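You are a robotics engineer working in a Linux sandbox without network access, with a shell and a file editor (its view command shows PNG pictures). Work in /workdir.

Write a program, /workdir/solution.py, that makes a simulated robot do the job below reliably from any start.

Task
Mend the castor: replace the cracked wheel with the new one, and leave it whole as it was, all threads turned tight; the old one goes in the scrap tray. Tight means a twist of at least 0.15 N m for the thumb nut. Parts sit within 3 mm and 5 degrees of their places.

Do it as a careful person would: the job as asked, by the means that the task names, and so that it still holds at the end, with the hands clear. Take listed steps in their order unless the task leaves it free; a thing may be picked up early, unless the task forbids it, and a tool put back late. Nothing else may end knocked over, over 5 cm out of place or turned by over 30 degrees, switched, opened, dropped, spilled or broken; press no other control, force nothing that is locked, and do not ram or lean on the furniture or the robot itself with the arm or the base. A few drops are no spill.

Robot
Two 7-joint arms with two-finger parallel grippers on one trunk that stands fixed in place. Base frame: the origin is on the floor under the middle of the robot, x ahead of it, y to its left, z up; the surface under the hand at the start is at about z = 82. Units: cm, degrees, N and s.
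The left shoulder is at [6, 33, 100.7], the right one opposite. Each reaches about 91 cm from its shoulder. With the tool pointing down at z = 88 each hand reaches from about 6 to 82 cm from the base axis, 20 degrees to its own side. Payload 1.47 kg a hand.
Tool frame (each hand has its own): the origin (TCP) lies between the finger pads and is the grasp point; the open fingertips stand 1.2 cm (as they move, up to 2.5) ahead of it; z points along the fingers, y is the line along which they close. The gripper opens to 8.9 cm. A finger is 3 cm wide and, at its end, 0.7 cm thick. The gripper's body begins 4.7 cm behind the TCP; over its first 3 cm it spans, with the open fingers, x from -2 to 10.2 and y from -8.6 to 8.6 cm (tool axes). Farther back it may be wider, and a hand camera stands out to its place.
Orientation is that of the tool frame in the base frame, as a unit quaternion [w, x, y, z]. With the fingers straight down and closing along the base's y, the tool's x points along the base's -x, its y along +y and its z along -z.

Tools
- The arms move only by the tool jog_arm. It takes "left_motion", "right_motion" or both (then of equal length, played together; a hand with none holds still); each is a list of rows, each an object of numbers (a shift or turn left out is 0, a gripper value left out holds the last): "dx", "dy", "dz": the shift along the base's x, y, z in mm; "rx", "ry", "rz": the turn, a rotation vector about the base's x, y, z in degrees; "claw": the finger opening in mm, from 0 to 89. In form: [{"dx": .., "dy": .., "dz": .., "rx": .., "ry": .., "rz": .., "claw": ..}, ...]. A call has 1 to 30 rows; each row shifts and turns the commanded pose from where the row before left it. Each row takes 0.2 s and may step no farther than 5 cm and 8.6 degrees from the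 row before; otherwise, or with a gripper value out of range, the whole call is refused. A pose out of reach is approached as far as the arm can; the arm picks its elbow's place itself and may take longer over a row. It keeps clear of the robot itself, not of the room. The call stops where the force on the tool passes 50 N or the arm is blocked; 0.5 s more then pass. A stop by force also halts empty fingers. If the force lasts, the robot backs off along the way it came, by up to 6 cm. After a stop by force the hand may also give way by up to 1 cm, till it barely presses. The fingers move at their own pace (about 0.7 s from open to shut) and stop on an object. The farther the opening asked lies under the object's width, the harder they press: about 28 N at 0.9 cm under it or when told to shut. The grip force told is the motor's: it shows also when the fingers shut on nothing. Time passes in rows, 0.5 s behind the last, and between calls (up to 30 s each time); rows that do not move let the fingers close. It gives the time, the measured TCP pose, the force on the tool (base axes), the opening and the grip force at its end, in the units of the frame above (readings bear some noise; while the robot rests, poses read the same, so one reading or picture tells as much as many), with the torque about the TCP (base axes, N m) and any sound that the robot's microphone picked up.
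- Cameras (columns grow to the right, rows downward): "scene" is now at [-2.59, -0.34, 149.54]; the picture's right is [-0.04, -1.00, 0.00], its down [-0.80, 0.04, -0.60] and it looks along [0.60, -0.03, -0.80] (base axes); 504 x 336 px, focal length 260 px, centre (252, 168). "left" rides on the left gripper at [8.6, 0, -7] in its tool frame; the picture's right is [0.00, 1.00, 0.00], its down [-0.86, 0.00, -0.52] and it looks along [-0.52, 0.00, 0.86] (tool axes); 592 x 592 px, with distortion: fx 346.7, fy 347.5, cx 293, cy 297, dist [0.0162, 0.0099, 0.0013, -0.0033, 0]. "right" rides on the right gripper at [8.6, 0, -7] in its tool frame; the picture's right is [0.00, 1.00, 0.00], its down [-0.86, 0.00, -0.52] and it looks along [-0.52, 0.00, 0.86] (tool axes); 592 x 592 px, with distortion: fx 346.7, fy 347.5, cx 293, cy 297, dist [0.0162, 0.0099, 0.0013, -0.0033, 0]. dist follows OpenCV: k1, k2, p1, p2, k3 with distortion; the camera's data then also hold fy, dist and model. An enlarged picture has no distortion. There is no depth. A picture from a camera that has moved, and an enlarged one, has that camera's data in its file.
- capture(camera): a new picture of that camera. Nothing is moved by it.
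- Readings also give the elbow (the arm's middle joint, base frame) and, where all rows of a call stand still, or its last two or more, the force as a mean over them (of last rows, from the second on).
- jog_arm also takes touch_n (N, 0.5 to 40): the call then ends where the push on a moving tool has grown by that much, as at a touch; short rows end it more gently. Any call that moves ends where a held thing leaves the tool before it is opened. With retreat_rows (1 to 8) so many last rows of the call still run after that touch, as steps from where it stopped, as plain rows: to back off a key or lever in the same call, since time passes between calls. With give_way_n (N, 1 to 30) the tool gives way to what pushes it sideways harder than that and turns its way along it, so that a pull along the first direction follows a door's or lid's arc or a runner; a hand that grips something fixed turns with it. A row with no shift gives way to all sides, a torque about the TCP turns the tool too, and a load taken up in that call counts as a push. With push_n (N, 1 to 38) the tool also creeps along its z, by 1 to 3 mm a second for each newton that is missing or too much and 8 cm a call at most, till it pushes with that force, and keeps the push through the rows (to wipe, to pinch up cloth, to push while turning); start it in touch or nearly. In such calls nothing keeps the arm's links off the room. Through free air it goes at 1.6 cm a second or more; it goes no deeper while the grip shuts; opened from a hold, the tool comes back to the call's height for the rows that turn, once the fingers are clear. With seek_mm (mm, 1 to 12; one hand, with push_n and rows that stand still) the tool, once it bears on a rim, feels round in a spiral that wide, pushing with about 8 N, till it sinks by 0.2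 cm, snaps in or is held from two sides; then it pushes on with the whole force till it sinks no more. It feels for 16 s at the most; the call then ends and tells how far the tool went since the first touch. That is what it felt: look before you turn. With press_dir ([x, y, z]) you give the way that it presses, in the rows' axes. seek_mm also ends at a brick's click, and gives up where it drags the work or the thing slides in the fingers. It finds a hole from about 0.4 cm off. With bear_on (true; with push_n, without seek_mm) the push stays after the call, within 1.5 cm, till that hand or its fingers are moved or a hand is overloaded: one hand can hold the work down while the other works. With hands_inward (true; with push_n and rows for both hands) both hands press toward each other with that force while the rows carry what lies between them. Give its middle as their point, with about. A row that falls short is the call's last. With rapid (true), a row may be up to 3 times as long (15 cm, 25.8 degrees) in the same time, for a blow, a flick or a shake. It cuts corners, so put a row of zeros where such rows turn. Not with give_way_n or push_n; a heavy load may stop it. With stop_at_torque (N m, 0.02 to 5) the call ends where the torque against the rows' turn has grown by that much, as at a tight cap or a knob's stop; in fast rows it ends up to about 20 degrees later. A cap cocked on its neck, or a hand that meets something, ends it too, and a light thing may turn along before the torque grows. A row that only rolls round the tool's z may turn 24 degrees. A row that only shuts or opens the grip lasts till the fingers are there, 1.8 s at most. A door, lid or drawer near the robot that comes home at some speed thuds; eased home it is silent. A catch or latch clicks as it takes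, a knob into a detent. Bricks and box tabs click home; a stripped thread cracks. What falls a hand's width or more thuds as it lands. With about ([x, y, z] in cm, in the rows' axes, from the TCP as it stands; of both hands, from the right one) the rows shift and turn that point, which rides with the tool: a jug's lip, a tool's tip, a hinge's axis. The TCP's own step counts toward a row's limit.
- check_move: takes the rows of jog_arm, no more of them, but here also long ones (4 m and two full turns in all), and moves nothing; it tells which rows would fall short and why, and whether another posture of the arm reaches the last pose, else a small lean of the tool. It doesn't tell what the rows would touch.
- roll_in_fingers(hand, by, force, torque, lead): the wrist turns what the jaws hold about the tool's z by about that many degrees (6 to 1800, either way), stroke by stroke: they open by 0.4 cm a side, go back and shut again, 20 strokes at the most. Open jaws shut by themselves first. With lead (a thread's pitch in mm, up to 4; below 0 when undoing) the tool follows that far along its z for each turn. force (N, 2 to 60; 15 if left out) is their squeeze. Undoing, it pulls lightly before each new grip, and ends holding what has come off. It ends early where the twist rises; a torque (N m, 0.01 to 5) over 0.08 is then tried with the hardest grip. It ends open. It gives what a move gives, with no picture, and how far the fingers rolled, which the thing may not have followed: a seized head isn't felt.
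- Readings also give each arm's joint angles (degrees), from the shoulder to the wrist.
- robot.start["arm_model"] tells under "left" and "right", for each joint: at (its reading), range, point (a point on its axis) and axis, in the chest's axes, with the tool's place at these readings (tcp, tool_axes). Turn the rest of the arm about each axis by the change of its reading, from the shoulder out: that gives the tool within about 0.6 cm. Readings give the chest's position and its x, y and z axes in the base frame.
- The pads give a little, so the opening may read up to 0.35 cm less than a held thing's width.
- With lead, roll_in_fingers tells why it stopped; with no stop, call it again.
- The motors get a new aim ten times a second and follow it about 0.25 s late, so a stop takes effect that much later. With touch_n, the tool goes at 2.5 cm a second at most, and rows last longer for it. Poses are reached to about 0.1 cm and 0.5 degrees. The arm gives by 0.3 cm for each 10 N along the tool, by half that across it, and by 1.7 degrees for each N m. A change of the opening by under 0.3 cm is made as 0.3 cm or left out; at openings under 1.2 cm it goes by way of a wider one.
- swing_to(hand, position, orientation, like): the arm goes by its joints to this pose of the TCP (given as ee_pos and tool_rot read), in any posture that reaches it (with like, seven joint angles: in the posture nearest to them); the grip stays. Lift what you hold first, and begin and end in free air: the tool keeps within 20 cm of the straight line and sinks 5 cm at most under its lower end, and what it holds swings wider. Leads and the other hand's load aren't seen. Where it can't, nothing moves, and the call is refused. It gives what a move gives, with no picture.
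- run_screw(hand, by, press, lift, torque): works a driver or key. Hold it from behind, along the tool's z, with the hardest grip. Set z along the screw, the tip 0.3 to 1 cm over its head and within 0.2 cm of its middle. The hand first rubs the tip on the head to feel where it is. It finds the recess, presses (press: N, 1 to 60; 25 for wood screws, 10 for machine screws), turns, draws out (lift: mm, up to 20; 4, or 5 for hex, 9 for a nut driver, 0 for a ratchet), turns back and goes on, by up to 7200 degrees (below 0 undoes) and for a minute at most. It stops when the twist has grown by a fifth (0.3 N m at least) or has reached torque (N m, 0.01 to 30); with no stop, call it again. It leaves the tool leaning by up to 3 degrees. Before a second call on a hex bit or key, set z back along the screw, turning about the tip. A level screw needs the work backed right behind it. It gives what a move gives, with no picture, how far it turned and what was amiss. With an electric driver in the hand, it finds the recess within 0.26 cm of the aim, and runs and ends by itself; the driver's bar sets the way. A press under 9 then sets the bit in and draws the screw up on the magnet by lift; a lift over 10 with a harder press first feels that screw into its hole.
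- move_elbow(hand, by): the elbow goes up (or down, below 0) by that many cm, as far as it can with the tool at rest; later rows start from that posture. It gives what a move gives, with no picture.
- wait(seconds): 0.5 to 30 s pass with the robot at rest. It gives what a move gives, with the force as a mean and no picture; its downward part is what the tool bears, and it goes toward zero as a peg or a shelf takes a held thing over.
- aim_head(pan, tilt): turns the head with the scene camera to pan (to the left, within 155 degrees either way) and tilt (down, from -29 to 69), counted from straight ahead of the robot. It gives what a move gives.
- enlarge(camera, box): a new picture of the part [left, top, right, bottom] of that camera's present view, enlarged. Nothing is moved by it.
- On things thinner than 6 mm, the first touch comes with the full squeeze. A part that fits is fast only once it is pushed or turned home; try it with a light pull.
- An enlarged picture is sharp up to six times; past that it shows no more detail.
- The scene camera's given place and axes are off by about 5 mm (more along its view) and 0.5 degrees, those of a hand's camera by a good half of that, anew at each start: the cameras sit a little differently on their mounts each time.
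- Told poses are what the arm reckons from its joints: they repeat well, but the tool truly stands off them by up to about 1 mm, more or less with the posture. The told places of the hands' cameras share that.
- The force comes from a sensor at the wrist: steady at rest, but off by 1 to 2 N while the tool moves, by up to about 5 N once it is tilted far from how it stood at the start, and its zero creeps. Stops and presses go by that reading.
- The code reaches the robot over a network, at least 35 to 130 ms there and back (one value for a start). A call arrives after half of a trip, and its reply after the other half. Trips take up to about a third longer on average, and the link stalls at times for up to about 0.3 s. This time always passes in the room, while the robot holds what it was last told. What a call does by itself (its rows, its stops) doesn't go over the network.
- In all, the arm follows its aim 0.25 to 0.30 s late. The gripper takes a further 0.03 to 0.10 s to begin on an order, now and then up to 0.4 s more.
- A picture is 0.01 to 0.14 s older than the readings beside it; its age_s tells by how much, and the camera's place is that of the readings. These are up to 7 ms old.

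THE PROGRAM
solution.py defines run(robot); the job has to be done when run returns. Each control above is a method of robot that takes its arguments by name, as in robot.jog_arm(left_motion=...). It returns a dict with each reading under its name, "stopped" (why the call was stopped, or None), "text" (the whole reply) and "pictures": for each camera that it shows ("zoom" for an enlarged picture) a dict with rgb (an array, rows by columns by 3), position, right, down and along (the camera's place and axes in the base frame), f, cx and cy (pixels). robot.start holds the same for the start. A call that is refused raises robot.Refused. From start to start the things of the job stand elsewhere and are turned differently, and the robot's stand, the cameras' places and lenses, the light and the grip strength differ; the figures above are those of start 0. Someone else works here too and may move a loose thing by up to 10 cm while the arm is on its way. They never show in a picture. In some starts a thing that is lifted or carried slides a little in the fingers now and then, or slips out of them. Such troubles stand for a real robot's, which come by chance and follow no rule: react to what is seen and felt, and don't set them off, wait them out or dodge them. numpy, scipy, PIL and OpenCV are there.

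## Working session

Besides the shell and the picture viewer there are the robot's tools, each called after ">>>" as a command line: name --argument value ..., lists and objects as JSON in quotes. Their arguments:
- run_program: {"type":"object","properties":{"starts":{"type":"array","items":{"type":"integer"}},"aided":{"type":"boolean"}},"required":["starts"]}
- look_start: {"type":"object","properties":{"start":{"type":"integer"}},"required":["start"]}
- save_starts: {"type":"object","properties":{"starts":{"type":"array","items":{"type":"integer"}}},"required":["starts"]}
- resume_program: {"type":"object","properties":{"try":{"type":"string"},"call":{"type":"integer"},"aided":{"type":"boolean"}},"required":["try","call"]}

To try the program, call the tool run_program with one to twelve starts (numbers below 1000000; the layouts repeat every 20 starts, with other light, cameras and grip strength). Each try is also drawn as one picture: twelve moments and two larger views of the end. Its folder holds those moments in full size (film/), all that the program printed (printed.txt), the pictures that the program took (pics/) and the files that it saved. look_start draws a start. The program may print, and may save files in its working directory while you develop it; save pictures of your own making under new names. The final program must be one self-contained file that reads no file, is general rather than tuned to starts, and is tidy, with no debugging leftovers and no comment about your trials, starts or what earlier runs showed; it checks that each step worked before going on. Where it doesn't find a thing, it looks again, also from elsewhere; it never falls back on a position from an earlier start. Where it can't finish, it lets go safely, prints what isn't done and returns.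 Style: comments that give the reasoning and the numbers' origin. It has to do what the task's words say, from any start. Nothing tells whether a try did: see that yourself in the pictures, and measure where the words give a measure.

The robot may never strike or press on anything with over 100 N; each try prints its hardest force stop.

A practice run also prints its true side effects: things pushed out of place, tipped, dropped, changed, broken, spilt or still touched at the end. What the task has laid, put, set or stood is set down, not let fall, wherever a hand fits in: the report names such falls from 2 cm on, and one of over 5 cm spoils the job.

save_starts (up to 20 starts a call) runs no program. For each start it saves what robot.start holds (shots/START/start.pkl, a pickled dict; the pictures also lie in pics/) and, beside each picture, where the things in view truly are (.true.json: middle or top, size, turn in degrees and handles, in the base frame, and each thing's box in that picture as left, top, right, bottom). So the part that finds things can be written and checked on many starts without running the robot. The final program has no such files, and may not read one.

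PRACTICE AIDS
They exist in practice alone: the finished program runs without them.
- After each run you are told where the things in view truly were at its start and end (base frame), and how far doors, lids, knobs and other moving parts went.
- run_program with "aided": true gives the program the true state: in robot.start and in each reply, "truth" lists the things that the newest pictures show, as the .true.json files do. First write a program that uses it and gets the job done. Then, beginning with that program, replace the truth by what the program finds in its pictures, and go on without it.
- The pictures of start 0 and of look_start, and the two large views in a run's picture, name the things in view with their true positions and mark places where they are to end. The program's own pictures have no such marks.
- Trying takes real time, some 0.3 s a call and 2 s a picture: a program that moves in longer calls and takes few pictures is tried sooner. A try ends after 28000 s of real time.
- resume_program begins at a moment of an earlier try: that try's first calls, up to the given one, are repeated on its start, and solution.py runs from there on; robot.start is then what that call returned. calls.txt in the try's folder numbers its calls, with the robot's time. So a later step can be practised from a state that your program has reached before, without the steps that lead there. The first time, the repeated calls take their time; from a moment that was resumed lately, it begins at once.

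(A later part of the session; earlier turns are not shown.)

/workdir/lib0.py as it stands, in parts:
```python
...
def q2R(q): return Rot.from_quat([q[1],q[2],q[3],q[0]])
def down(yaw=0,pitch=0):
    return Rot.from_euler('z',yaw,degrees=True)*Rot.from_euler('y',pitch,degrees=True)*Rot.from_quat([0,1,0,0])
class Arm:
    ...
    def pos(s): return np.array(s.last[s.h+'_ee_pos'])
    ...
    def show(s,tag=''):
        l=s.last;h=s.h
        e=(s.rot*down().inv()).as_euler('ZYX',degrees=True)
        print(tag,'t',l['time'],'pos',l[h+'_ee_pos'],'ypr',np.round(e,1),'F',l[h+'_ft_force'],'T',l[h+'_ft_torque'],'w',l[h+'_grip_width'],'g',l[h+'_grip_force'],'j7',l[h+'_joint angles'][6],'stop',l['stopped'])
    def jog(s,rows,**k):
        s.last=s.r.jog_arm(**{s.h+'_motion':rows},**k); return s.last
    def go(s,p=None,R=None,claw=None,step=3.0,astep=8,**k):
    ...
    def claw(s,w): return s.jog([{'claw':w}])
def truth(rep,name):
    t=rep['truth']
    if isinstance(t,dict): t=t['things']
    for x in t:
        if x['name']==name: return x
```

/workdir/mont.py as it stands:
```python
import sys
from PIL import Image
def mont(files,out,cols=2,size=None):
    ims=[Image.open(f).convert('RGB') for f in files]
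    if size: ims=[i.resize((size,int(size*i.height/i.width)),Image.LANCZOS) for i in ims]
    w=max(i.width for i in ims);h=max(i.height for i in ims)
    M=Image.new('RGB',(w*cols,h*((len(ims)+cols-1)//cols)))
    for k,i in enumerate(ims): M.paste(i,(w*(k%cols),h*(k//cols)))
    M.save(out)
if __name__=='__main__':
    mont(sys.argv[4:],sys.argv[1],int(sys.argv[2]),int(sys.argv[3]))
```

View /workdir/pics/a.png

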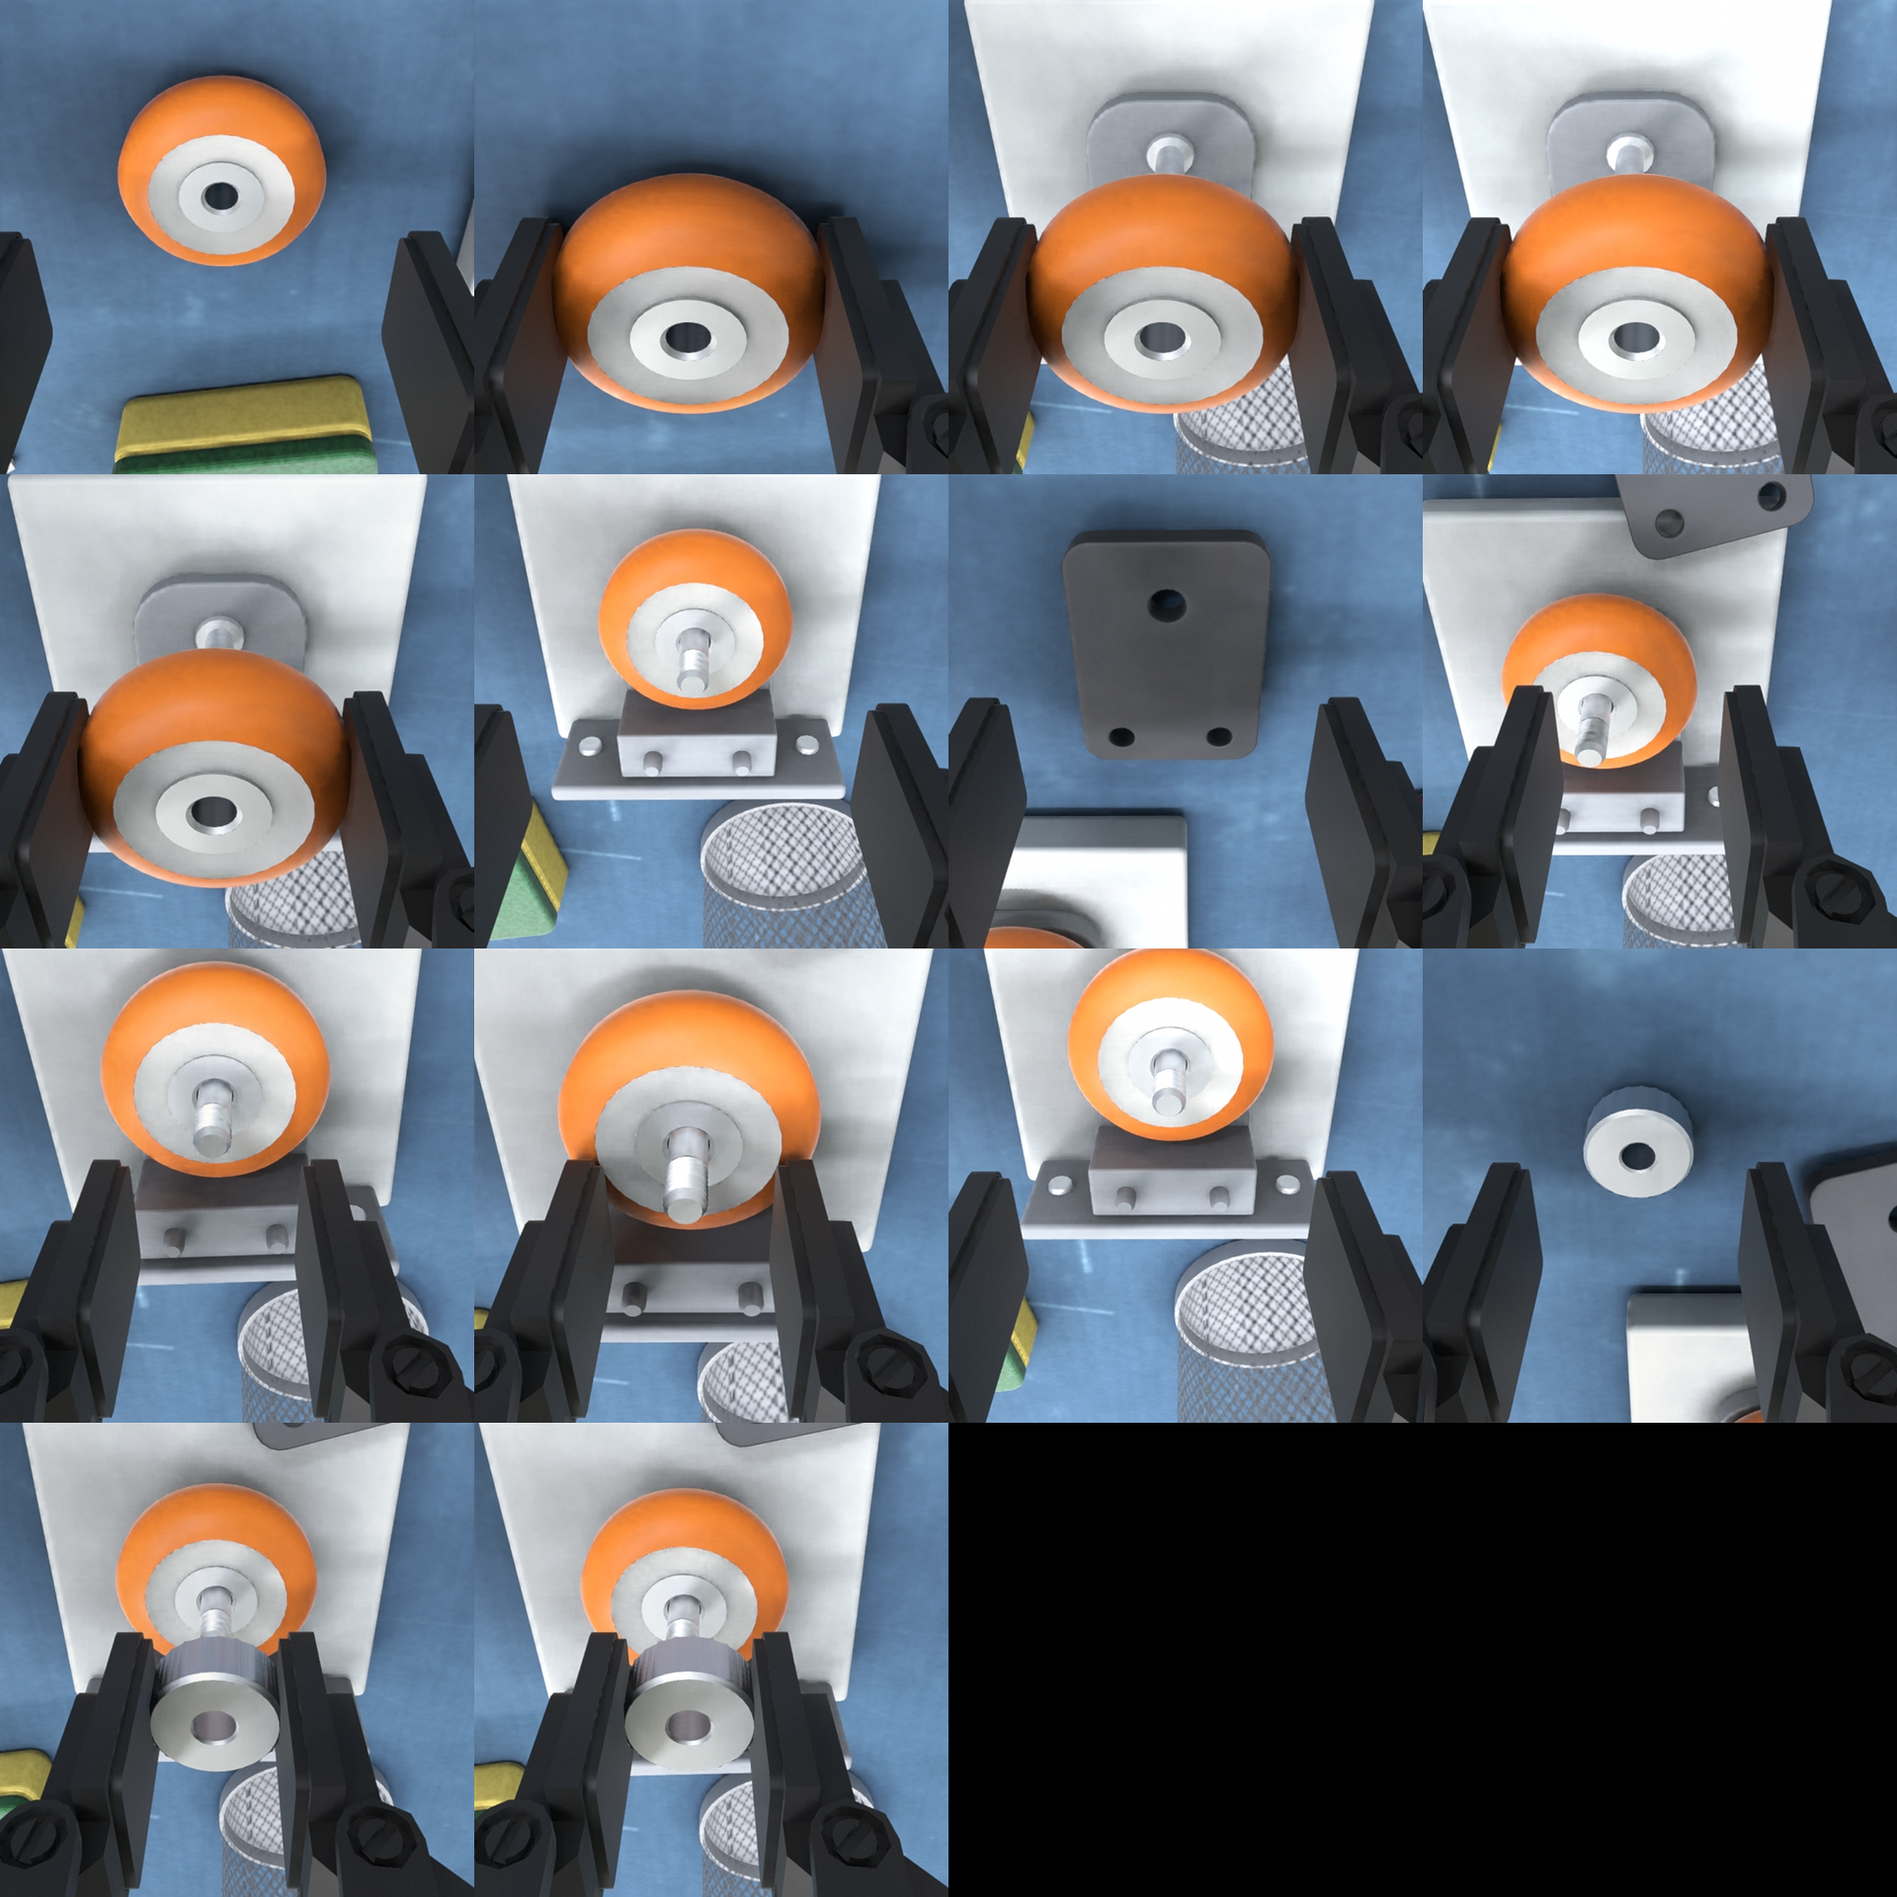

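```bash
cd /workdir; cat >> lib0.py <<'E'
def setup(robot):
    global R,L,look,fine,probe,tail
    R=Arm(robot,'right'); L=Arm(robot,'left')
    def short(t): return None if t is None else (t['name'],t['centre'],t['yaw'],t['tilt'])
    def look(n=None,box=[146,200,446,500]):
        r=robot.enlarge(camera='right',box=box)
        if n: print(short(truth(r,n)), short(truth(r,'castor housing')))
        return r
    def fine(p,Rm=None):
        for i in range(3):
            R.go(p,down() if Rm is None else Rm)
            if np.linalg.norm((R.pos-p)[:2])<0.02: break
    def probe(p,offs,n):
        for o in offs:
            fine(np.array(p)+[o[0],o[1],0],down(o[2] if len(o)>2 else 0))
            a=R.pos
            R.jog([{'dz':-1}]*n,touch_n=8)
            l=R.last
            print(o,a,'->',l['right_ee_pos'],l['right_ft_force'],bool(l['stopped']))
            R.go([R.pos[0],R.pos[1],p[2]])
    def tail(): print('   ',{k:v for k,v in R.last.items() if not k.startswith(('left','right_e','right_t','right_f','right_g','right_j','chest','head','text','truth','pictures','time'))})
E
cat lib0.py > solution.py; cat >> solution.py <<'E'
def run(robot):
    setup(robot)
    R.go([37.1,7,92]); R.show(); tail(); R.go([49.75,2,92]); R.show(); tail()
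    r=look('black cover plate')
    if R.last['right_grip_width']<4.5:
        t=truth(r,'black cover plate'); c=np.array(t['centre']); yaw=t['yaw']+90
        Rm=down(yaw,-t['tilt'])
        R.go(c-Rm.apply([0,0,8]),Rm,claw=64); look()
        R.go(c-Rm.apply([0,0,2.05]),Rm,touch_n=3); R.show(); R.claw(35); R.show(); look('black cover plate')
        R.go(R.pos+[-5,0,2]); R.go(None,down()); look('black cover plate')
        R.go(R.pos-[0,0,4],step=.2,touch_n=3); R.claw(62); r=look('black cover plate')
        t=truth(r,'black cover plate'); c=np.array(t['centre']); yaw=t['yaw']+90
        fine([c[0],c[1],84.45],down(yaw)); R.claw(35)
        R.go([c[0],c[1],92]); R.show(); R.go([49.75,2,92],down()); R.show();look('black cover plate')
    fine([49.75+.15,2.1,91.0])
    R.jog([{}]*5,push_n=10,seek_mm=4); R.show(); tail(); look('black cover plate')
    R.jog([{}]*5,push_n=10,seek_mm=4); R.show(); tail(); look('black cover plate')
    R.claw(62); R.go([49.75,2,93]); look('black cover plate')
    R.go([37,-3,93],claw=45); R.go([37,-3,88]); look('thumb nut'); fine([37,-3,86]); R.go([37,-3,84.8]); R.claw(15); R.show()
    R.go([37,-3,92.5]); R.go([48,2,92.5]); look('thumb nut')
    fine([48.15,2.1,91.7]);
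    R.jog([{}]*5,push_n=8,seek_mm=4); R.show(); tail(); look('thumb nut')
E
```

```text
(no output)
```

>>> resume_program --try "006_start0" --call 184 --aided true

```text
start 0: the program ran to its end; ended at 458 s after 28 calls; force stops 0; side effects: wh nut is still touched; picture: runs/007_start0/film.png
truly, at the start (base frame, cm): wheel middle [52.7, -17.7, 83.1], turned -7.0 degrees; black cover plate middle [49.7, 2.0, 87.3], turned -90.0 degrees; thumb nut middle [48.0, 2.0, 88.5], turned -90.0 degrees; cracked wheel middle [48.0, 2.0, 85.8], turned -90.0 degrees; scrap top [48.0, 20.0, 82.4], turned -90.0 degrees; scrap tray middle [48.0, 20.0, 83.2], turned -90.0 degrees; castor housing middle [49.0, 2.0, 85.4], turned -90.0 degrees; pen pot middle [63.0, 6.0, 86.9], turned 90.0 degrees; sponge middle [63.0, -10.0, 83.6]; silver binder clip arm middle [63.9, -22.3, 83.4], turned to -0.0 degrees (shut 0.0, open 30.0); black binder clip arm middle [62.1, -29.7, 83.4], turned to -0.0 degrees (shut 0.0, open 30.0); silver binder clip middle [64.0, -23.1, 82.7], turned -170.0 degrees; black binder clip middle [61.3, -30.0, 82.7], turned 110.0 degrees; sharpener crank middle [73.0, 27.6, 93.2], turned to 0.0 degrees (shut 0.0, open 360.0)
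truly, at the end (base frame, cm): wheel middle [47.9, 1.9, 85.8], turned -4.0 degrees; black cover plate middle [49.6, 1.9, 87.3], turned -90.0 degrees; thumb nut middle [47.8, 1.9, 89.2], turned 72.0 degrees; cracked wheel middle [48.0, 20.0, 83.5], turned -96.0 degrees; scrap top [48.0, 20.0, 82.4], turned -90.0 degrees; castor housing middle [48.8, 1.9, 85.4], turned -90.0 degrees; pen pot middle [63.0, 6.0, 86.9], turned 90.0 degrees; scrap tray middle [48.0, 20.0, 83.2], turned -90.0 degrees; sponge middle [63.0, -10.0, 83.6]; silver binder clip arm middle [63.9, -22.3, 83.4], turned to -0.0 degrees (shut 0.0, open 30.0); silver binder clip middle [64.0, -23.1, 82.7], turned -170.0 degrees; white marking chalk middle [72.8, -20.1, 82.3], turned 115.0 degrees; black binder clip arm middle [62.1, -29.7, 83.4], turned to -0.0 degrees (shut 0.0, open 30.0); black binder clip middle [61.3, -30.0, 82.7], turned 110.0 degrees; sharpener crank middle [73.0, 27.6, 93.2], turned to 0.0 degrees (shut 0.0, open 360.0); red pencil middle [86.0, 0.0, 82.4], turned 158.0 degrees
truly, parts that move: silver binder clip arm turns from 0 (shut) to 30 (open) degrees: -0 at the start, -0 to -0 on the way, -0 at the end; black binder clip arm turns from 0 (shut) to 30 (open) degrees: -0 at the start, -0 to -0 on the way, -0 at the end; sharpener crank turns from 0 (shut) to 360 (open) degrees: 0 at the start, 0 to 0 on the way, 0 at the end
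89.8], -90.0, 1) ('castor housing', [49.0, 2.0, 85.4], -90.0, 0)
 t 419.1 pos [49.89, 1.97, 89.55] ypr [0.3 0.1 0.1] F [-0.6, -0.6, 0.5] T [0.09, -0.09, 0.0] w 5.0 g 27.8 j7 -131.3 stop stopped in row 5 (right hand): it sank and bears again, or is held from two sides; the commanded pose is now the measured one
    {'stopped': 'stopped in row 5 (right hand): it sank and bears again, or is held from two sides; the commanded pose is now the measured one', 'right_mean force': [-2.98, -1.77, 6.25], "right joints allow a turn about the tool's z of": [320.0, -70.0], 'the right tool went since the first touch': [-0.04, -0.15, -0.81], 'stopped in row 5 (right hand)': 'it sank and bears again, or is held from two sides; the commanded pose is now the measured one'}
('black cover plate', [49.8, 1.9, 87.3], -90.0, 0) ('castor housing', [49.0, 2.0, 85.4], -90.0, 0)
 t 436.4 pos [49.67, 1.94, 89.51] ypr [-0.1 -0.2 -0.5] F [-1.5, -3.5, 9.9] T [-0.17, -0.13, -0.01] w 5.0 g 27.7 j7 -130.4 stop None
    {'stopped': None, 'right_mean force': [-0.31, -0.71, 7.56], "right joints allow a turn about the tool's z of": [320.0, -70.0], 'the right tool went since the first touch': [-0.2, -0.03, -0.04]}
('black cover plate', [49.6, 1.9, 87.3], -90.0, 0) ('castor housing', [48.9, 1.9, 85.4], -90.0, 0)
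('black cover plate', [49.6, 1.9, 87.3], -90.0, 0) ('castor housing', [48.9, 1.9, 85.4], -90.0, 0)
('thumb nut', [37.0, -3.0, 82.7], 72.0, 0) ('castor housing', [48.9, 1.9, 85.4], -90.0, 0)
 t 446.1 pos [37.04, -3.02, 84.73] ypr [ 0.3  0.3 -0.3] F [-0.5, -0.4, 0.2] T [0.09, -0.06, -0.01] w 2.67 g 28.0 j7 -133.3 stop None
('thumb nut', [48.0, 2.0, 90.5], 72.0, 0) ('castor housing', [48.9, 1.9, 85.4], -90.0, 0)
 t 458.2 pos [47.89, 1.93, 91.23] ypr [-0.2  0.8 -0. ] F [-0.7, -1.0, 0.7] T [0.08, -0.08, 0.01] w 2.67 g 28.0 j7 -130.9 stop stopped in row 5 (right hand): it sank and bears again, or is held from two sides; the commanded pose is now the measured one
    {'stopped': 'stopped in row 5 (right hand): it sank and bears again, or is held from two sides; the commanded pose is now the measured one', 'right_mean force': [-0.92, -1.8, 7.06], "right joints allow a turn about the tool's z of": [320.0, -70.0], 'the right tool went since the first touch': [-0.25, -0.22, -0.35], 'stopped in row 5 (right hand)': 'it sank and bears again, or is held from two sides; the commanded pose is now the measured one'}
('thumb nut', [47.8, 1.9, 89.2], 72.0, 0) ('castor housing', [48.8, 1.9, 85.4], -90.0, 0)
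```

```bash
cd /workdir; cat runs/007_start0/printed.txt | cut -c1-420 | head -12; tail -2 runs/007_start0/calls.txt
```

```text
 t 410.9 pos [37.09, 6.99, 91.99] ypr [-0.3 -0.2  0. ] F [-0.5, -0.4, -0.7] T [0.06, -0.09, -0.01] w 5.0 g 27.7 j7 -120.5 stop None
    {'stopped': None, "right joints allow a turn about the tool's z of": [300.0, -80.0]}
 t 412.5 pos [49.83, 2.03, 92.07] ypr [-0.2 -0.3  0.1] F [-0.9, -0.4, -0.1] T [0.07, -0.15, -0.01] w 5.0 g 27.4 j7 -131.4 stop None
    {'stopped': None, "right joints allow a turn about the tool's z of": [320.0, -70.0]}
('black cover plate', [49.7, 2.0, 89.8], -90.0, 1) ('castor housing', [49.0, 2.0, 85.4], -90.0, 0)
 t 419.1 pos [49.89, 1.97, 89.55] ypr [0.3 0.1 0.1] F [-0.6, -0.6, 0.5] T [0.09, -0.09, 0.0] w 5.0 g 27.8 j7 -131.3 stop stopped in row 5 (right hand): it sank and bears again, or is held from two sides; the commanded pose is now the measured one
    {'stopped': 'stopped in row 5 (right hand): it sank and bears again, or is held from two sides; the commanded pose is now the measured one', 'right_mean force': [-2.98, -1.77, 6.25], "right joints allow a turn about the tool's z of": [320.0, -70.0], 'the right tool went since the first touch': [-0.04, -0.15, -0.81], 'stopped in row 5 (right hand)': 'it sank and bears again, or is held from two sides; the commande
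('black cover plate', [49.8, 1.9, 87.3], -90.0, 0) ('castor housing', [49.0, 2.0, 85.4], -90.0, 0)
 t 436.4 pos [49.67, 1.94, 89.51] ypr [-0.1 -0.2 -0.5] F [-1.5, -3.5, 9.9] T [-0.17, -0.13, -0.01] w 5.0 g 27.7 j7 -130.4 stop None
    {'stopped': None, 'right_mean force': [-0.31, -0.71, 7.56], "right joints allow a turn about the tool's z of": [320.0, -70.0], 'the right tool went since the first touch': [-0.2, -0.03, -0.04]}
('black cover plate', [49.6, 1.9, 87.3], -90.0, 0) ('castor housing', [48.9, 1.9, 85.4], -90.0, 0)
('black cover plate', [49.6, 1.9, 87.3], -90.0, 0) ('castor housing', [48.9, 1.9, 85.4], -90.0, 0)
211 458.2 s jog_arm
212 458.2 s enlarge
```

```bash
cd /workdir; cat lib0.py > solution.py; cat >> solution.py <<'E'
def run(robot):
    setup(robot)
    for by in (360,1440,720,360):
        R.last=robot.roll_in_fingers(hand='right',by=by,lead=1.25,torque=0.25); R.show(); tail(); r=look('thumb nut'); print(truth(r,'thumb nut'))
        if R.last['stopped']: break
    R.claw(10); R.show()
    for i in range(12):
        R.jog([{'rz':-1}]*2+[{}]); R.show()
    r=look('thumb nut')
E
```

```text
(no output)
```

>>> resume_program --try "007_start0" --call 212 --aided true

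```text
start 0: the program ran to its end; ended at 612 s after 22 calls; force stops 0; side effects: wh nut is still touched; picture: runs/008_start0/film.png
truly, at the start (base frame, cm): wheel middle [52.7, -17.7, 83.1], turned -7.0 degrees; black cover plate middle [49.7, 2.0, 87.3], turned -90.0 degrees; thumb nut middle [48.0, 2.0, 88.5], turned -90.0 degrees; cracked wheel middle [48.0, 2.0, 85.8], turned -90.0 degrees; scrap top [48.0, 20.0, 82.4], turned -90.0 degrees; scrap tray middle [48.0, 20.0, 83.2], turned -90.0 degrees; castor housing middle [49.0, 2.0, 85.4], turned -90.0 degrees; pen pot middle [63.0, 6.0, 86.9], turned 90.0 degrees; sponge middle [63.0, -10.0, 83.6]; silver binder clip arm middle [63.9, -22.3, 83.4], turned to -0.0 degrees (shut 0.0, open 30.0); black binder clip arm middle [62.1, -29.7, 83.4], turned to -0.0 degrees (shut 0.0, open 30.0); silver binder clip middle [64.0, -23.1, 82.7], turned -170.0 degrees; black binder clip middle [61.3, -30.0, 82.7], turned 110.0 degrees; sharpener crank middle [73.0, 27.6, 93.2], turned to 0.0 degrees (shut 0.0, open 360.0)
truly, at the end (base frame, cm): wheel middle [48.0, 2.0, 85.8], turned -3.0 degrees; black cover plate middle [49.6, 1.9, 87.3], turned -90.0 degrees; thumb nut middle [47.9, 1.9, 88.5], turned 72.0 degrees; cracked wheel middle [48.0, 20.0, 83.5], turned -96.0 degrees; scrap top [48.0, 20.0, 82.4], turned -90.0 degrees; castor housing middle [48.9, 1.9, 85.4], turned -90.0 degrees; pen pot middle [63.0, 6.0, 86.9], turned 90.0 degrees; scrap tray middle [48.0, 20.0, 83.2], turned -90.0 degrees; sponge middle [63.0, -10.0, 83.6]; silver binder clip arm middle [63.9, -22.3, 83.4], turned to -0.0 degrees (shut 0.0, open 30.0); white marking chalk middle [72.8, -20.1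, 82.3], turned 115.0 degrees; black binder clip arm middle [62.1, -29.7, 83.4], turned to -0.0 degrees (shut 0.0, open 30.0); black binder clip middle [61.3, -30.0, 82.7], turned 110.0 degrees; sharpener crank middle [73.0, 27.6, 93.2], turned to 0.0 degrees (shut 0.0, open 360.0)
truly, parts that move: silver binder clip arm turns from 0 (shut) to 30 (open) degrees: -0 at the start, -0 to -0 on the way, -0 at the end; black binder clip arm turns from 0 (shut) to 30 (open) degrees: -0 at the start, -0 to -0 on the way, -0 at the end; sharpener crank turns from 0 (shut) to 360 (open) degrees: 0 at the start, 0 to 0 on the way, 0 at the end
90.0, 0)
{'name': 'thumb nut', 'centre': [47.9, 1.9, 88.5], 'size': [2.8, 2.7, 1.5], 'yaw': 130.0, 'tilt': 0, 'foot_top_z': [87.8, 89.3]}
 t 597.0 pos [47.9, 1.95, 90.75] ypr [-117.4    1.2    2.1] F [-0.3, -0.1, 0.2] T [0.01, -0.05, -0.02] w 4.08 g 0.0 j7 -16.1 stop the twist at the wrist rose to the torque asked for
    {'stopped': 'the twist at the wrist rose to the torque asked for', 'right_mean force': [-0.44, -0.14, 0.28], 'fingers rolled': 41.0, 'strokes': 2}
('thumb nut', [47.9, 1.9, 88.5], 72.0, 0) ('castor housing', [48.9, 1.9, 85.4], -90.0, 0)
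{'name': 'thumb nut', 'centre': [47.9, 1.9, 88.5], 'size': [2.8, 2.7, 1.5], 'yaw': 72.0, 'tilt': 0, 'foot_top_z': [87.7, 89.2]}
 t 598.3 pos [47.9, 1.96, 90.75] ypr [-117.4    1.2    2.1] F [-0.4, -0.1, 0.2] T [0.02, -0.04, -0.01] w 2.75 g 27.9 j7 -16.1 stop None
 t 599.5 pos [47.9, 1.96, 90.75] ypr [-118.2    1.1    2. ] F [0.1, -0.3, 0.4] T [0.01, 0.02, 0.36] w 2.75 g 27.8 j7 -15.3 stop None
 t 600.6 pos [47.9, 1.96, 90.75] ypr [-120.8    1.2    2. ] F [0.1, -0.2, 0.0] T [0.02, 0.06, 0.27] w 2.8 g 27.3 j7 -12.8 stop None
 t 601.8 pos [47.88, 1.95, 90.74] ypr [-122.5    1.3    2.2] F [-0.1, -0.3, 0.2] T [0.06, 0.1, 0.3] w 2.8 g 27.7 j7 -11.0 stop None
 t 603.0 pos [47.89, 1.94, 90.74] ypr [-124.5    1.2    1.9] F [-0.4, -0.5, 0.2] T [0.0, 0.0, 0.26] w 2.8 g 28.3 j7 -9.2 stop None
 t 604.1 pos [47.88, 1.94, 90.74] ypr [-126.8    1.3    1.9] F [-0.7, -1.0, 0.3] T [0.03, 0.0, 0.22] w 2.8 g 27.8 j7 -6.9 stop None
 t 605.3 pos [47.87, 1.94, 90.73] ypr [-128.9    1.5    2. ] F [-0.2, -0.3, 0.4] T [0.08, 0.08, 0.18] w 2.8 g 27.7 j7 -4.8 stop None
 t 606.5 pos [47.86, 1.92, 90.73] ypr [-130.7    1.4    1.8] F [-0.9, -0.8, 0.6] T [0.0, 0.01, 0.18] w 2.8 g 27.8 j7 -3.2 stop None
 t 607.7 pos [47.85, 1.93, 90.72] ypr [-132.9    1.4    1.9] F [-2.9, -1.0, 1.0] T [0.0, 0.01, 0.17] w 2.8 g 27.5 j7 -0.9 stop None
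 t 608.9 pos [47.85, 1.93, 90.72] ypr [-134.9    1.5    1.9] F [-2.9, -0.9, 0.9] T [0.06, 0.11, 0.11] w 2.75 g 27.3 j7 1.0 stop None
 t 610.0 pos [47.86, 1.95, 90.73] ypr [-136.9    1.3    2. ] F [-1.2, -0.1, 0.3] T [0.09, 0.0, 0.06] w 2.75 g 28.0 j7 3.2 stop None
 t 611.2 pos [47.85, 1.95, 90.72] ypr [-139.     1.5    2. ] F [-0.3, 0.1, 0.2] T [0.11, 0.02, 0.06] w 2.75 g 27.9 j7 5.3 stop None
 t 612.4 pos [47.85, 1.95, 90.73] ypr [-141.2    1.6    1.8] F [-0.5, -0.1, 0.2] T [0.02, 0.0, 0.0] w 2.73 g 27.8 j7 7.3 stop None
('thumb nut', [47.9, 1.9, 88.5], 72.0, 0) ('castor housing', [48.9, 1.9, 85.4], -90.0, 0)
```

```bash
cd /workdir; cat runs/008_start0/printed.txt | cut -c1-420 | head -16; tail -22 runs/008_start0/calls.txt | head -9
```

```text
 t 465.2 pos [47.93, 1.92, 91.48] ypr [-179.9    1.6   -1. ] F [-0.7, -0.2, -0.1] T [0.04, -0.11, -0.01] w 4.08 g 0.0 j7 42.8 stop None
    {'stopped': None, 'right_mean force': [-0.6, -0.14, 0.0], 'fingers rolled': 360.0, 'strokes': 3}
('thumb nut', [47.9, 1.9, 89.1], 72.0, 0) ('castor housing', [48.9, 1.9, 85.4], -90.0, 0)
{'name': 'thumb nut', 'centre': [47.9, 1.9, 89.1], 'size': [2.8, 2.7, 1.5], 'yaw': 72.0, 'tilt': 0, 'foot_top_z': [88.4, 89.9]}
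 t 526.6 pos [47.9, 1.95, 91.07] ypr [59.4 -1.7 -1.8] F [-0.3, -0.5, 0.2] T [0.07, -0.04, -0.01] w 4.12 g 0.1 j7 161.4 stop None
    {'stopped': None, 'right_mean force': [-0.25, -0.4, 0.26], 'fingers rolled': 1020.0, 'strokes': 7}
('thumb nut', [47.9, 1.9, 88.8], 132.0, 0) ('castor housing', [48.9, 1.9, 85.4], -90.0, 0)
{'name': 'thumb nut', 'centre': [47.9, 1.9, 88.8], 'size': [2.8, 2.7, 1.5], 'yaw': 132.0, 'tilt': 0, 'foot_top_z': [88.0, 89.5]}
 t 575.2 pos [47.92, 2.04, 90.81] ypr [58.3 -1.6 -1.6] F [-0.3, -0.1, 0.4] T [0.02, -0.04, -0.01] w 4.12 g 0.1 j7 162.4 stop None
    {'stopped': None, 'right_mean force': [-0.47, -0.47, 0.38], 'fingers rolled': 720.0, 'strokes': 5}
('thumb nut', [47.9, 1.9, 88.5], 130.0, 0) ('castor housing', [48.9, 1.9, 85.4], -90.0, 0)
{'name': 'thumb nut', 'centre': [47.9, 1.9, 88.5], 'size': [2.8, 2.7, 1.5], 'yaw': 130.0, 'tilt': 0, 'foot_top_z': [87.8, 89.3]}
 t 597.0 pos [47.9, 1.95, 90.75] ypr [-117.4    1.2    2.1] F [-0.3, -0.1, 0.2] T [0.01, -0.05, -0.02] w 4.08 g 0.0 j7 -16.1 stop the twist at the wrist rose to the torque asked for
    {'stopped': 'the twist at the wrist rose to the torque asked for', 'right_mean force': [-0.44, -0.14, 0.28], 'fingers rolled': 41.0, 'strokes': 2}
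('thumb nut', [47.9, 1.9, 88.5], 72.0, 0) ('castor housing', [48.9, 1.9, 85.4], -90.0, 0)
{'name': 'thumb nut', 'centre': [47.9, 1.9, 88.5], 'size': [2.8, 2.7, 1.5], 'yaw': 72.0, 'tilt': 0, 'foot_top_z': [87.7, 89.2]}
213 465.2 s roll_in_fingers
214 465.2 s enlarge
215 526.6 s roll_in_fingers
216 526.6 s enlarge
217 575.2 s roll_in_fingers
218 575.2 s enlarge
219 597.0 s roll_in_fingers
220 597.1 s enlarge
221 598.3 s jog_arm
```

```bash
cd /workdir; cat lib0.py > solution.py; cat >> solution.py <<'E'
def run(robot):
    setup(robot)
    for i in range(14):
        R.jog([{'rz':0.7 if i<8 else 3}]+[{}]); print(round((R.rot*down().inv()).as_euler('ZYX',degrees=True)[0],1),R.last['right_ft_torque'],R.last['right_grip_width'])
    r=look('thumb nut')
    R.claw(89); R.go([48,2,100]); R.go([40,-10,104],down())
    for w in (89,60,30):
        R.claw(w); z=robot.enlarge(camera='right',box=[0,0,592,592])
    print({k:(v if k!='rgb' else v.shape) for k,v in z['pictures']['zoom'].items()})
    z=robot.enlarge(camera='right',box=[0,100,200,400])
    print({k:(v if k!='rgb' else v.shape) for k,v in z['pictures']['zoom'].items()})
    print(robot.check_move(right_motion=[{'dx':130,'dy':300,'dz':-190}]))
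    print(robot.check_move(right_motion=[{'dx':160,'dy':350,'dz':-190}]))
    print(robot.check_move(right_motion=[{'rz':90}]))
    R.go([28,-36,112]); R.show()
    z=robot.aim_head(pan=0,tilt=55); print(z['pictures'].keys())
    z=robot.enlarge(camera='scene',box=[126,84,378,252])
    print({k:(v if k!='rgb' else v.shape) for k,v in z['pictures']['zoom'].items()})
E
```

```text
(no output)
```

>>> resume_program --try "008_start0" --call 221 --aided true

```text
start 0: the program ran to its end; ended at 625 s after 31 calls; force stops 0; side effects: none; picture: runs/009_start0/film.png
truly, at the start (base frame, cm): wheel middle [52.7, -17.7, 83.1], turned -7.0 degrees; black cover plate middle [49.7, 2.0, 87.3], turned -90.0 degrees; thumb nut middle [48.0, 2.0, 88.5], turned -90.0 degrees; cracked wheel middle [48.0, 2.0, 85.8], turned -90.0 degrees; scrap top [48.0, 20.0, 82.4], turned -90.0 degrees; scrap tray middle [48.0, 20.0, 83.2], turned -90.0 degrees; castor housing middle [49.0, 2.0, 85.4], turned -90.0 degrees; pen pot middle [63.0, 6.0, 86.9], turned 90.0 degrees; sponge middle [63.0, -10.0, 83.6]; silver binder clip arm middle [63.9, -22.3, 83.4], turned to -0.0 degrees (shut 0.0, open 30.0); black binder clip arm middle [62.1, -29.7, 83.4], turned to -0.0 degrees (shut 0.0, open 30.0); silver binder clip middle [64.0, -23.1, 82.7], turned -170.0 degrees; black binder clip middle [61.3, -30.0, 82.7], turned 110.0 degrees; sharpener crank middle [73.0, 27.6, 93.2], turned to 0.0 degrees (shut 0.0, open 360.0)
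truly, at the end (base frame, cm): wheel middle [48.0, 2.0, 85.8], turned -3.0 degrees; black cover plate middle [49.6, 1.9, 87.3], turned -90.0 degrees; thumb nut middle [47.9, 1.9, 88.5], turned 85.0 degrees; cracked wheel middle [48.0, 20.0, 83.5], turned -96.0 degrees; scrap top [48.0, 20.0, 82.4], turned -90.0 degrees; scrap tray middle [48.0, 20.0, 83.2], turned -90.0 degrees; black binder clip arm middle [62.1, -29.7, 83.4], turned to -0.0 degrees (shut 0.0, open 30.0)
truly, parts that move: silver binder clip arm turns from 0 (shut) to 30 (open) degrees: -0 at the start, -0 to -0 on the way, -0 at the end; black binder clip arm turns from 0 (shut) to 30 (open) degrees: -0 at the start, -0 to -0 on the way, -0 at the end; sharpener crank turns from 0 (shut) to 360 (open) degrees: 0 at the start, 0 to 0 on the way, 0 at the end
 'centre': [48.0, 2.0, 85.8], 'size': [5.6, 5.3, 2.2], 'yaw': -3.0, 'tilt': 0, 'foot_top_z': [84.7, 86.9]}, {'name': 'black cover plate', 'centre': [49.6, 1.9, 87.3], 'size': [5.0, 6.9, 0.8], 'yaw': -90.0, 'tilt': 0, 'foot_top_z': [86.9, 87.7]}, {'name': 'thumb nut', 'centre': [47.9, 1.9, 88.5], 'size': [2.8, 2.7, 1.5], 'yaw': 85.0, 'tilt': 0, 'foot_top_z': [87.7, 89.2]}, {'name': 'cracked wheel', 'centre': [48.0, 20.0, 83.5], 'size': [5.6, 5.3, 2.2], 'yaw': -96.0, 'tilt': 0, 'foot_top_z': [82.4, 84.6]}, {'name': 'scrap', 'top': [48.0, 20.0, 82.4], 'size': [10.4, 10.4], 'yaw': -90.0}, {'name': 'castor housing', 'centre': [48.9, 1.9, 85.4], 'size': [11.0, 11.0, 6.8], 'yaw': -90.0, 'tilt': 0, 'foot_top_z': [82.0, 88.8]}, {'name': 'sponge', 'centre': [63.0, -10.0, 83.6], 'corners': [[59.3, -6.1, 82.3], [60.8, -14.9, 82.3], [66.7, -13.9, 82.3], [65.2, -5.1, 83.7]], 'top_z': 85.2}, {'name': 'pen pot', 'centre': [63.0, 6.0, 86.9], 'size': [8.0,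 8.0, 9.8], 'yaw': 90.0, 'tilt': 0, 'foot_top_z': [82.0, 91.8]}, {'name': 'silver binder clip arm', 'centre': [63.9, -22.3, 83.4], 'moves': 'turns', 'axis': [0.98, 0.17, 0.0], 'pivot': [64.0, -22.7, 83.5], 'now': -0.0, 'shut_open': [0.0, 30.0]}, {'name': 'silver binder clip', 'centre': [64.0, -23.1, 82.7], 'size': [3.2, 5.6, 1.6], 'yaw': -170.0, 'tilt': 0, 'foot_top_z': [81.9, 83.5]}, {'name': 'black binder clip arm', 'centre': [62.1, -29.7, 83.4], 'moves': 'turns', 'axis': [0.34, -0.94, 0.0], 'pivot': [61.8, -29.9, 83.5], 'now': -0.0, 'shut_open': [0.0, 30.0]}, {'name': 'black binder clip', 'centre': [61.3, -30.0, 82.7], 'size': [3.2, 5.6, 1.6], 'yaw': 110.0, 'tilt': 0, 'foot_top_z': [81.9, 83.5]}, {'name': 'scrap tray', 'centre': [48.0, 20.0, 83.2], 'size': [11.0, 11.0, 2.5], 'yaw': -90.0, 'tilt': 0, 'foot_top_z': [82.0, 84.5]}, {'name': 'white marking chalk', 'centre': [72.8, -20.1, 82.3], 'size': [4.2, 3.9, 0.7], 'yaw': 115.0, 'tilt': 0, 'foot_top_z': [82.0, 82.7]}, {'name': 'masking tape', 'centre': [65.0, -40.0, 83.2], 'size': [11.2, 11.2, 2.5], 'yaw': 90.0, 'tilt': 0, 'foot_top_z': [82.0, 84.5]}], 'pictures': {}}
 t 623.9 pos [28.03, -36.02, 111.95] ypr [ 0.2 -0.2  0.3] F [-0.5, -0.1, 0.1] T [0.02, -0.08, 0.0] w 3.0 g 0.1 j7 -163.5 stop None
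dict_keys([])
{'position': array([ -2.78,  -0.  , 149.29]), 'right': array([-0.0011, -1.    ,  0.    ]), 'down': array([-0.8178,  0.0009, -0.5755]), 'along': array([ 5.755e-01, -6.000e-04, -8.178e-01]), 'f': 520.0, 'cx': 252.0, 'cy': 168.0, 'age_s': 0.045, 'rgb': (336, 504, 3)}
```

```bash
cd /workdir; head -16 runs/009_start0/printed.txt|cut -c1-400; python3 mont.py pics/a.png 2 0 $(ls runs/009_start0/pics/*zoom.png|tail -5|sed 4d)
```

```text
-116.9 [0.05, -0.05, -0.12] 2.75
-116.1 [0.02, -0.02, -0.12] 2.75
-115.6 [0.01, -0.04, -0.1] 2.75
-114.5 [0.03, -0.03, -0.11] 2.75
-113.9 [0.04, -0.04, -0.07] 2.73
-113.2 [0.02, -0.04, -0.04] 2.73
-112.5 [0.05, -0.04, -0.02] 2.73
-111.7 [0.07, -0.06, -0.01] 2.73
-109.0 [0.09, 0.0, -0.21] 2.67
-106.2 [0.04, -0.02, -0.22] 2.67
-103.5 [0.01, -0.05, -0.29] 2.67
-100.2 [0.01, -0.06, -0.27] 2.67
-96.9 [0.05, -0.04, -0.22] 2.67
-94.3 [0.04, -0.05, -0.16] 2.67
('thumb nut', [47.9, 1.9, 88.5], 85.0, 0) ('castor housing', [48.9, 1.9, 85.4], -90.0, 0)
{'position': array([ 31.43, -10.06, 111.  ]), 'right': array([-0.0033,  1.    ,  0.0042]), 'down': array([8.546e-01, 7.000e-04, 5.193e-01]), 'along': array([ 0.5193,  0.0053, -0.8546]), 'f': 352.3, 'cx': 290.7, 'cy': 297.8, 'age_s': 0.03, 'rgb': (592, 592, 3)}
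```

View /workdir/pics/a.png

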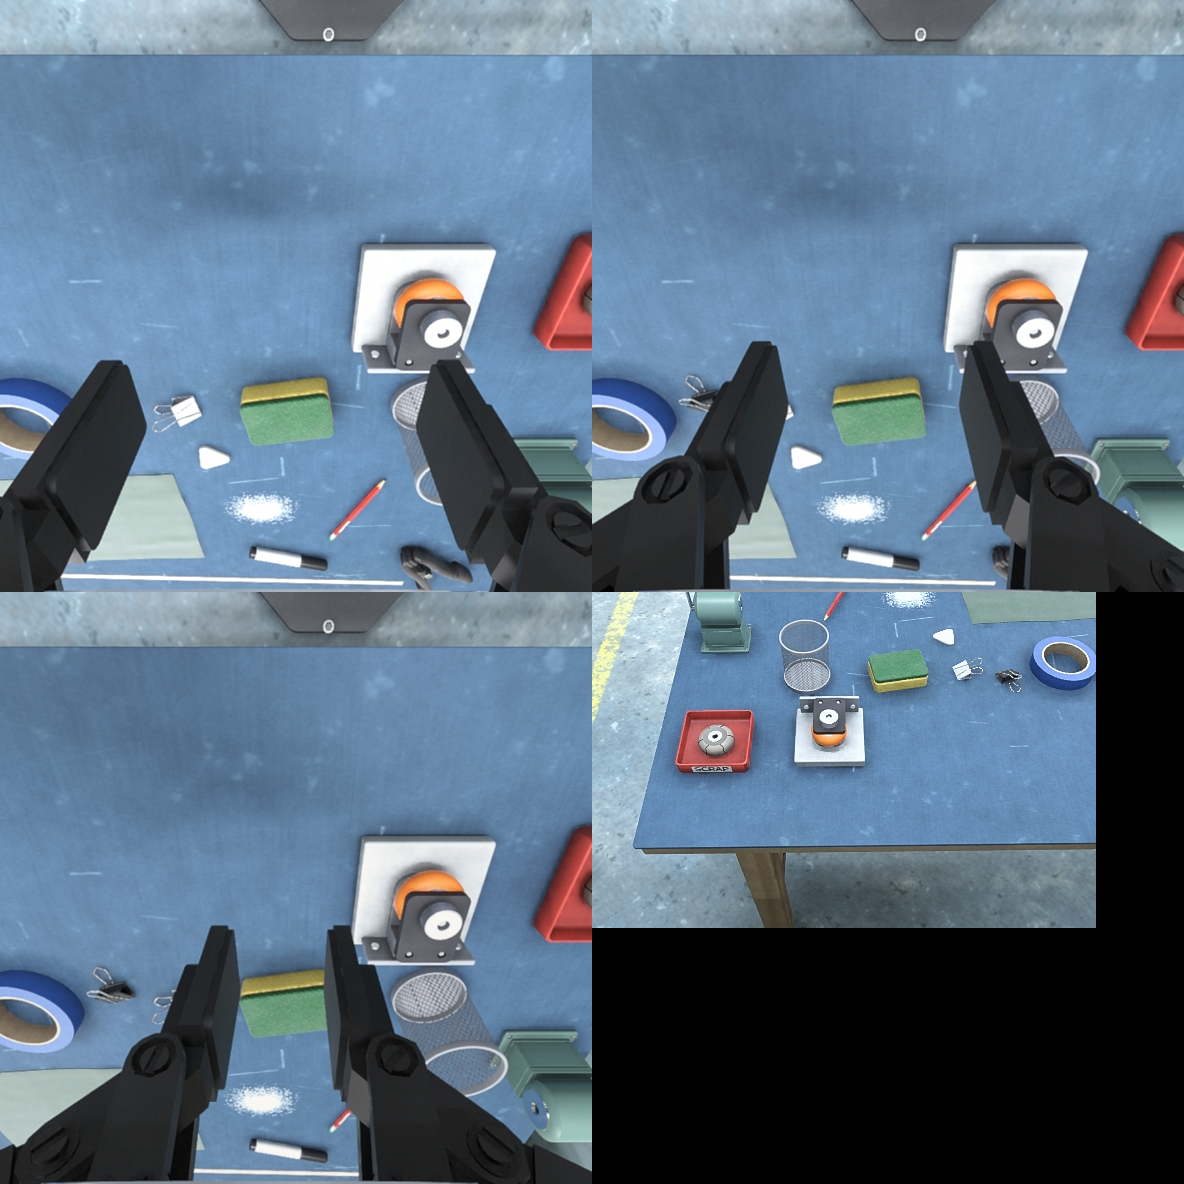

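```bash
cd /workdir; sed -n 17,20p runs/009_start0/printed.txt | sed -e "s/'truth'.*//" | cut -c1-1100; python3 - <<'E'
import pickle,numpy as np
from lib0 import *
for s in (0,1,2,3,4,5,8,19):
    d=pickle.load(open(f'shots/{s}/start.pkl','rb'))
    for h in ('left','right'):
        p=d['pictures'][h]; R=q2R(d[h+'_tool_rot'])
        print(s,h,np.round(R.inv().apply(p['position']-d[h+'_ee_pos']),2),np.round(R.inv().apply(p['along']),3),np.round(R.inv().apply(p['right']),3),p['f'],p['cx'],p['cy'],p['rgb'].shape,p.get('dist'),d['pictures']['scene']['f'],d['pictures']['scene']['rgb'].shape)
E
```

```text
{'position': array([ 31.43, -10.06, 111.  ]), 'right': array([-0.0033,  1.    ,  0.0042]), 'down': array([8.546e-01, 7.000e-04, 5.193e-01]), 'along': array([ 0.5193,  0.0053, -0.8546]), 'f': 690.5, 'cx': 596.2, 'cy': 388.5, 'age_s': 0.047, 'rgb': (592, 592, 3)}
{'stopped': None, 'text': 'every row is in reach', 'every row is in reach': '', 
{'stopped': None, 'text': 'right hand would fall short: row 1 (row 1: the arm is stretched; short by 5.9 cm and 0.0 degrees; no clear posture reaches the last pose from here; it does with the tool turned by [21.0, -21.0, 0.0] degrees about the base axes)', 'right hand would fall short': 'row 1 (row 1: the arm is stretched; short by 5.9 cm and 0.0 degrees; no clear posture reaches the last pose from here; it does with the tool turned by [21.0, -21.0, 0.0] degrees about the base axes)', 
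{'stopped': None, 'text': 'every row is in reach', 'every row is in reach': '', 
0 left [ 8.59 -0.02 -7.01] [-0.517 -0.     0.856] [-0.001  1.     0.   ] 346.7 293.0 297.0 (592, 592, 3) [ 0.0162  0.0099  0.0013 -0.0033  0.    ] 260.0 (336, 504, 3)
0 right [ 8.63  0.07 -7.08] [-0.518 -0.001  0.856] [-0.001  1.     0.001] 346.7 293.0 297.0 (592, 592, 3) [ 0.0162  0.0099  0.0013 -0.0033  0.    ] 260.0 (336, 504, 3)
1 left [ 8.61 -0.03 -7.06] [-0.517 -0.     0.856] [-0.001  1.    -0.   ] 346.7 293.0 297.0 (592, 592, 3) [ 0.0162  0.0099  0.0013 -0.0033  0.    ] 210.8 (336, 504, 3)
1 right [ 8.54  0.02 -6.98] [-0.518 -0.001  0.855] [-0.001  1.     0.   ] 346.7 293.0 297.0 (592, 592, 3) [ 0.0162  0.0099  0.0013 -0.0033  0.    ] 210.8 (336, 504, 3)
2 left [ 8.66 -0.06 -7.03] [-0.518  0.001  0.855] [ 0.001  1.    -0.001] 346.7 293.0 297.0 (592, 592, 3) [ 0.0162  0.0099  0.0013 -0.0033  0.    ] 254.2 (336, 504, 3)
2 right [ 8.61 -0.03 -7.05] [-0.519  0.     0.855] [0.001 1.    0.   ] 346.7 293.0 297.0 (592, 592, 3) [ 0.0162  0.0099  0.0013 -0.0033  0.    ] 254.2 (336, 504, 3)
3 left [ 8.62  0.01 -7.04] [-0.516 -0.002  0.856] [-0.001  1.     0.001] 346.7 293.0 297.0 (592, 592, 3) [ 0.0162  0.0099  0.0013 -0.0033  0.    ] 200.8 (336, 504, 3)
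3 right [ 8.63 -0.02 -7.06] [-0.517 -0.002  0.856] [-0.001  1.     0.002] 346.7 293.0 297.0 (592, 592, 3) [ 0.0162  0.0099  0.0013 -0.0033  0.    ] 200.8 (336, 504, 3)
4 left [ 8.66  0.01 -7.03] [-0.517 -0.001  0.856] [0.001 1.    0.001] 346.7 293.0 297.0 (592, 592, 3) [ 0.0162  0.0099  0.0013 -0.0033  0.    ] 193.3 (336, 504, 3)
4 right [ 8.59 -0.03 -7.05] [-0.516  0.     0.856] [ 0.  1. -0.] 346.7 293.0 297.0 (592, 592, 3) [ 0.0162  0.0099  0.0013 -0.0033  0.    ] 193.3 (336, 504, 3)
5 left [ 8.65 -0.02 -7.03] [-0.517 -0.     0.856] [-0.001  1.    -0.   ] 346.7 293.0 297.0 (592, 592, 3) [ 0.0162  0.0099  0.0013 -0.0033  0.    ] 210.3 (336, 504, 3)
5 right [ 8.61 -0.01 -7.04] [-0.517 -0.002  0.856] [-0.001  1.     0.002] 346.7 293.0 297.0 (592, 592, 3) [ 0.0162  0.0099  0.0013 -0.0033  0.    ] 210.3 (336, 504, 3)
8 left [ 8.63  0.01 -7.01] [-0.517 -0.001  0.856] [0.002 1.    0.003] 346.7 293.0 297.0 (592, 592, 3) [ 0.0162  0.0099  0.0013 -0.0033  0.    ] 200.2 (336, 504, 3)
8 right [ 8.65 -0.04 -7.04] [-0.518 -0.001  0.855] [0.002 1.    0.003] 346.7 293.0 297.0 (592, 592, 3) [ 0.0162  0.0099  0.0013 -0.0033  0.    ] 200.2 (336, 504, 3)
19 left [ 8.6   0.   -7.03] [-0.517 -0.001  0.856] [-0.     1.     0.001] 346.7 293.0 297.0 (592, 592, 3) [ 0.0162  0.0099  0.0013 -0.0033  0.    ] 255.0 (336, 504, 3)
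19 right [ 8.66  0.03 -7.06] [-0.516 -0.001  0.857] [-0.001  1.     0.   ] 346.7 293.0 297.0 (592, 592, 3) [ 0.0162  0.0099  0.0013 -0.0033  0.    ] 255.0 (336, 504, 3)
```

```bash
cd /workdir; python3 mont.py pics/a.png 5 380 $(for i in $(seq 0 19); do echo shots/$i/pics/000_right.png; done)
```

```text
(no output)
```

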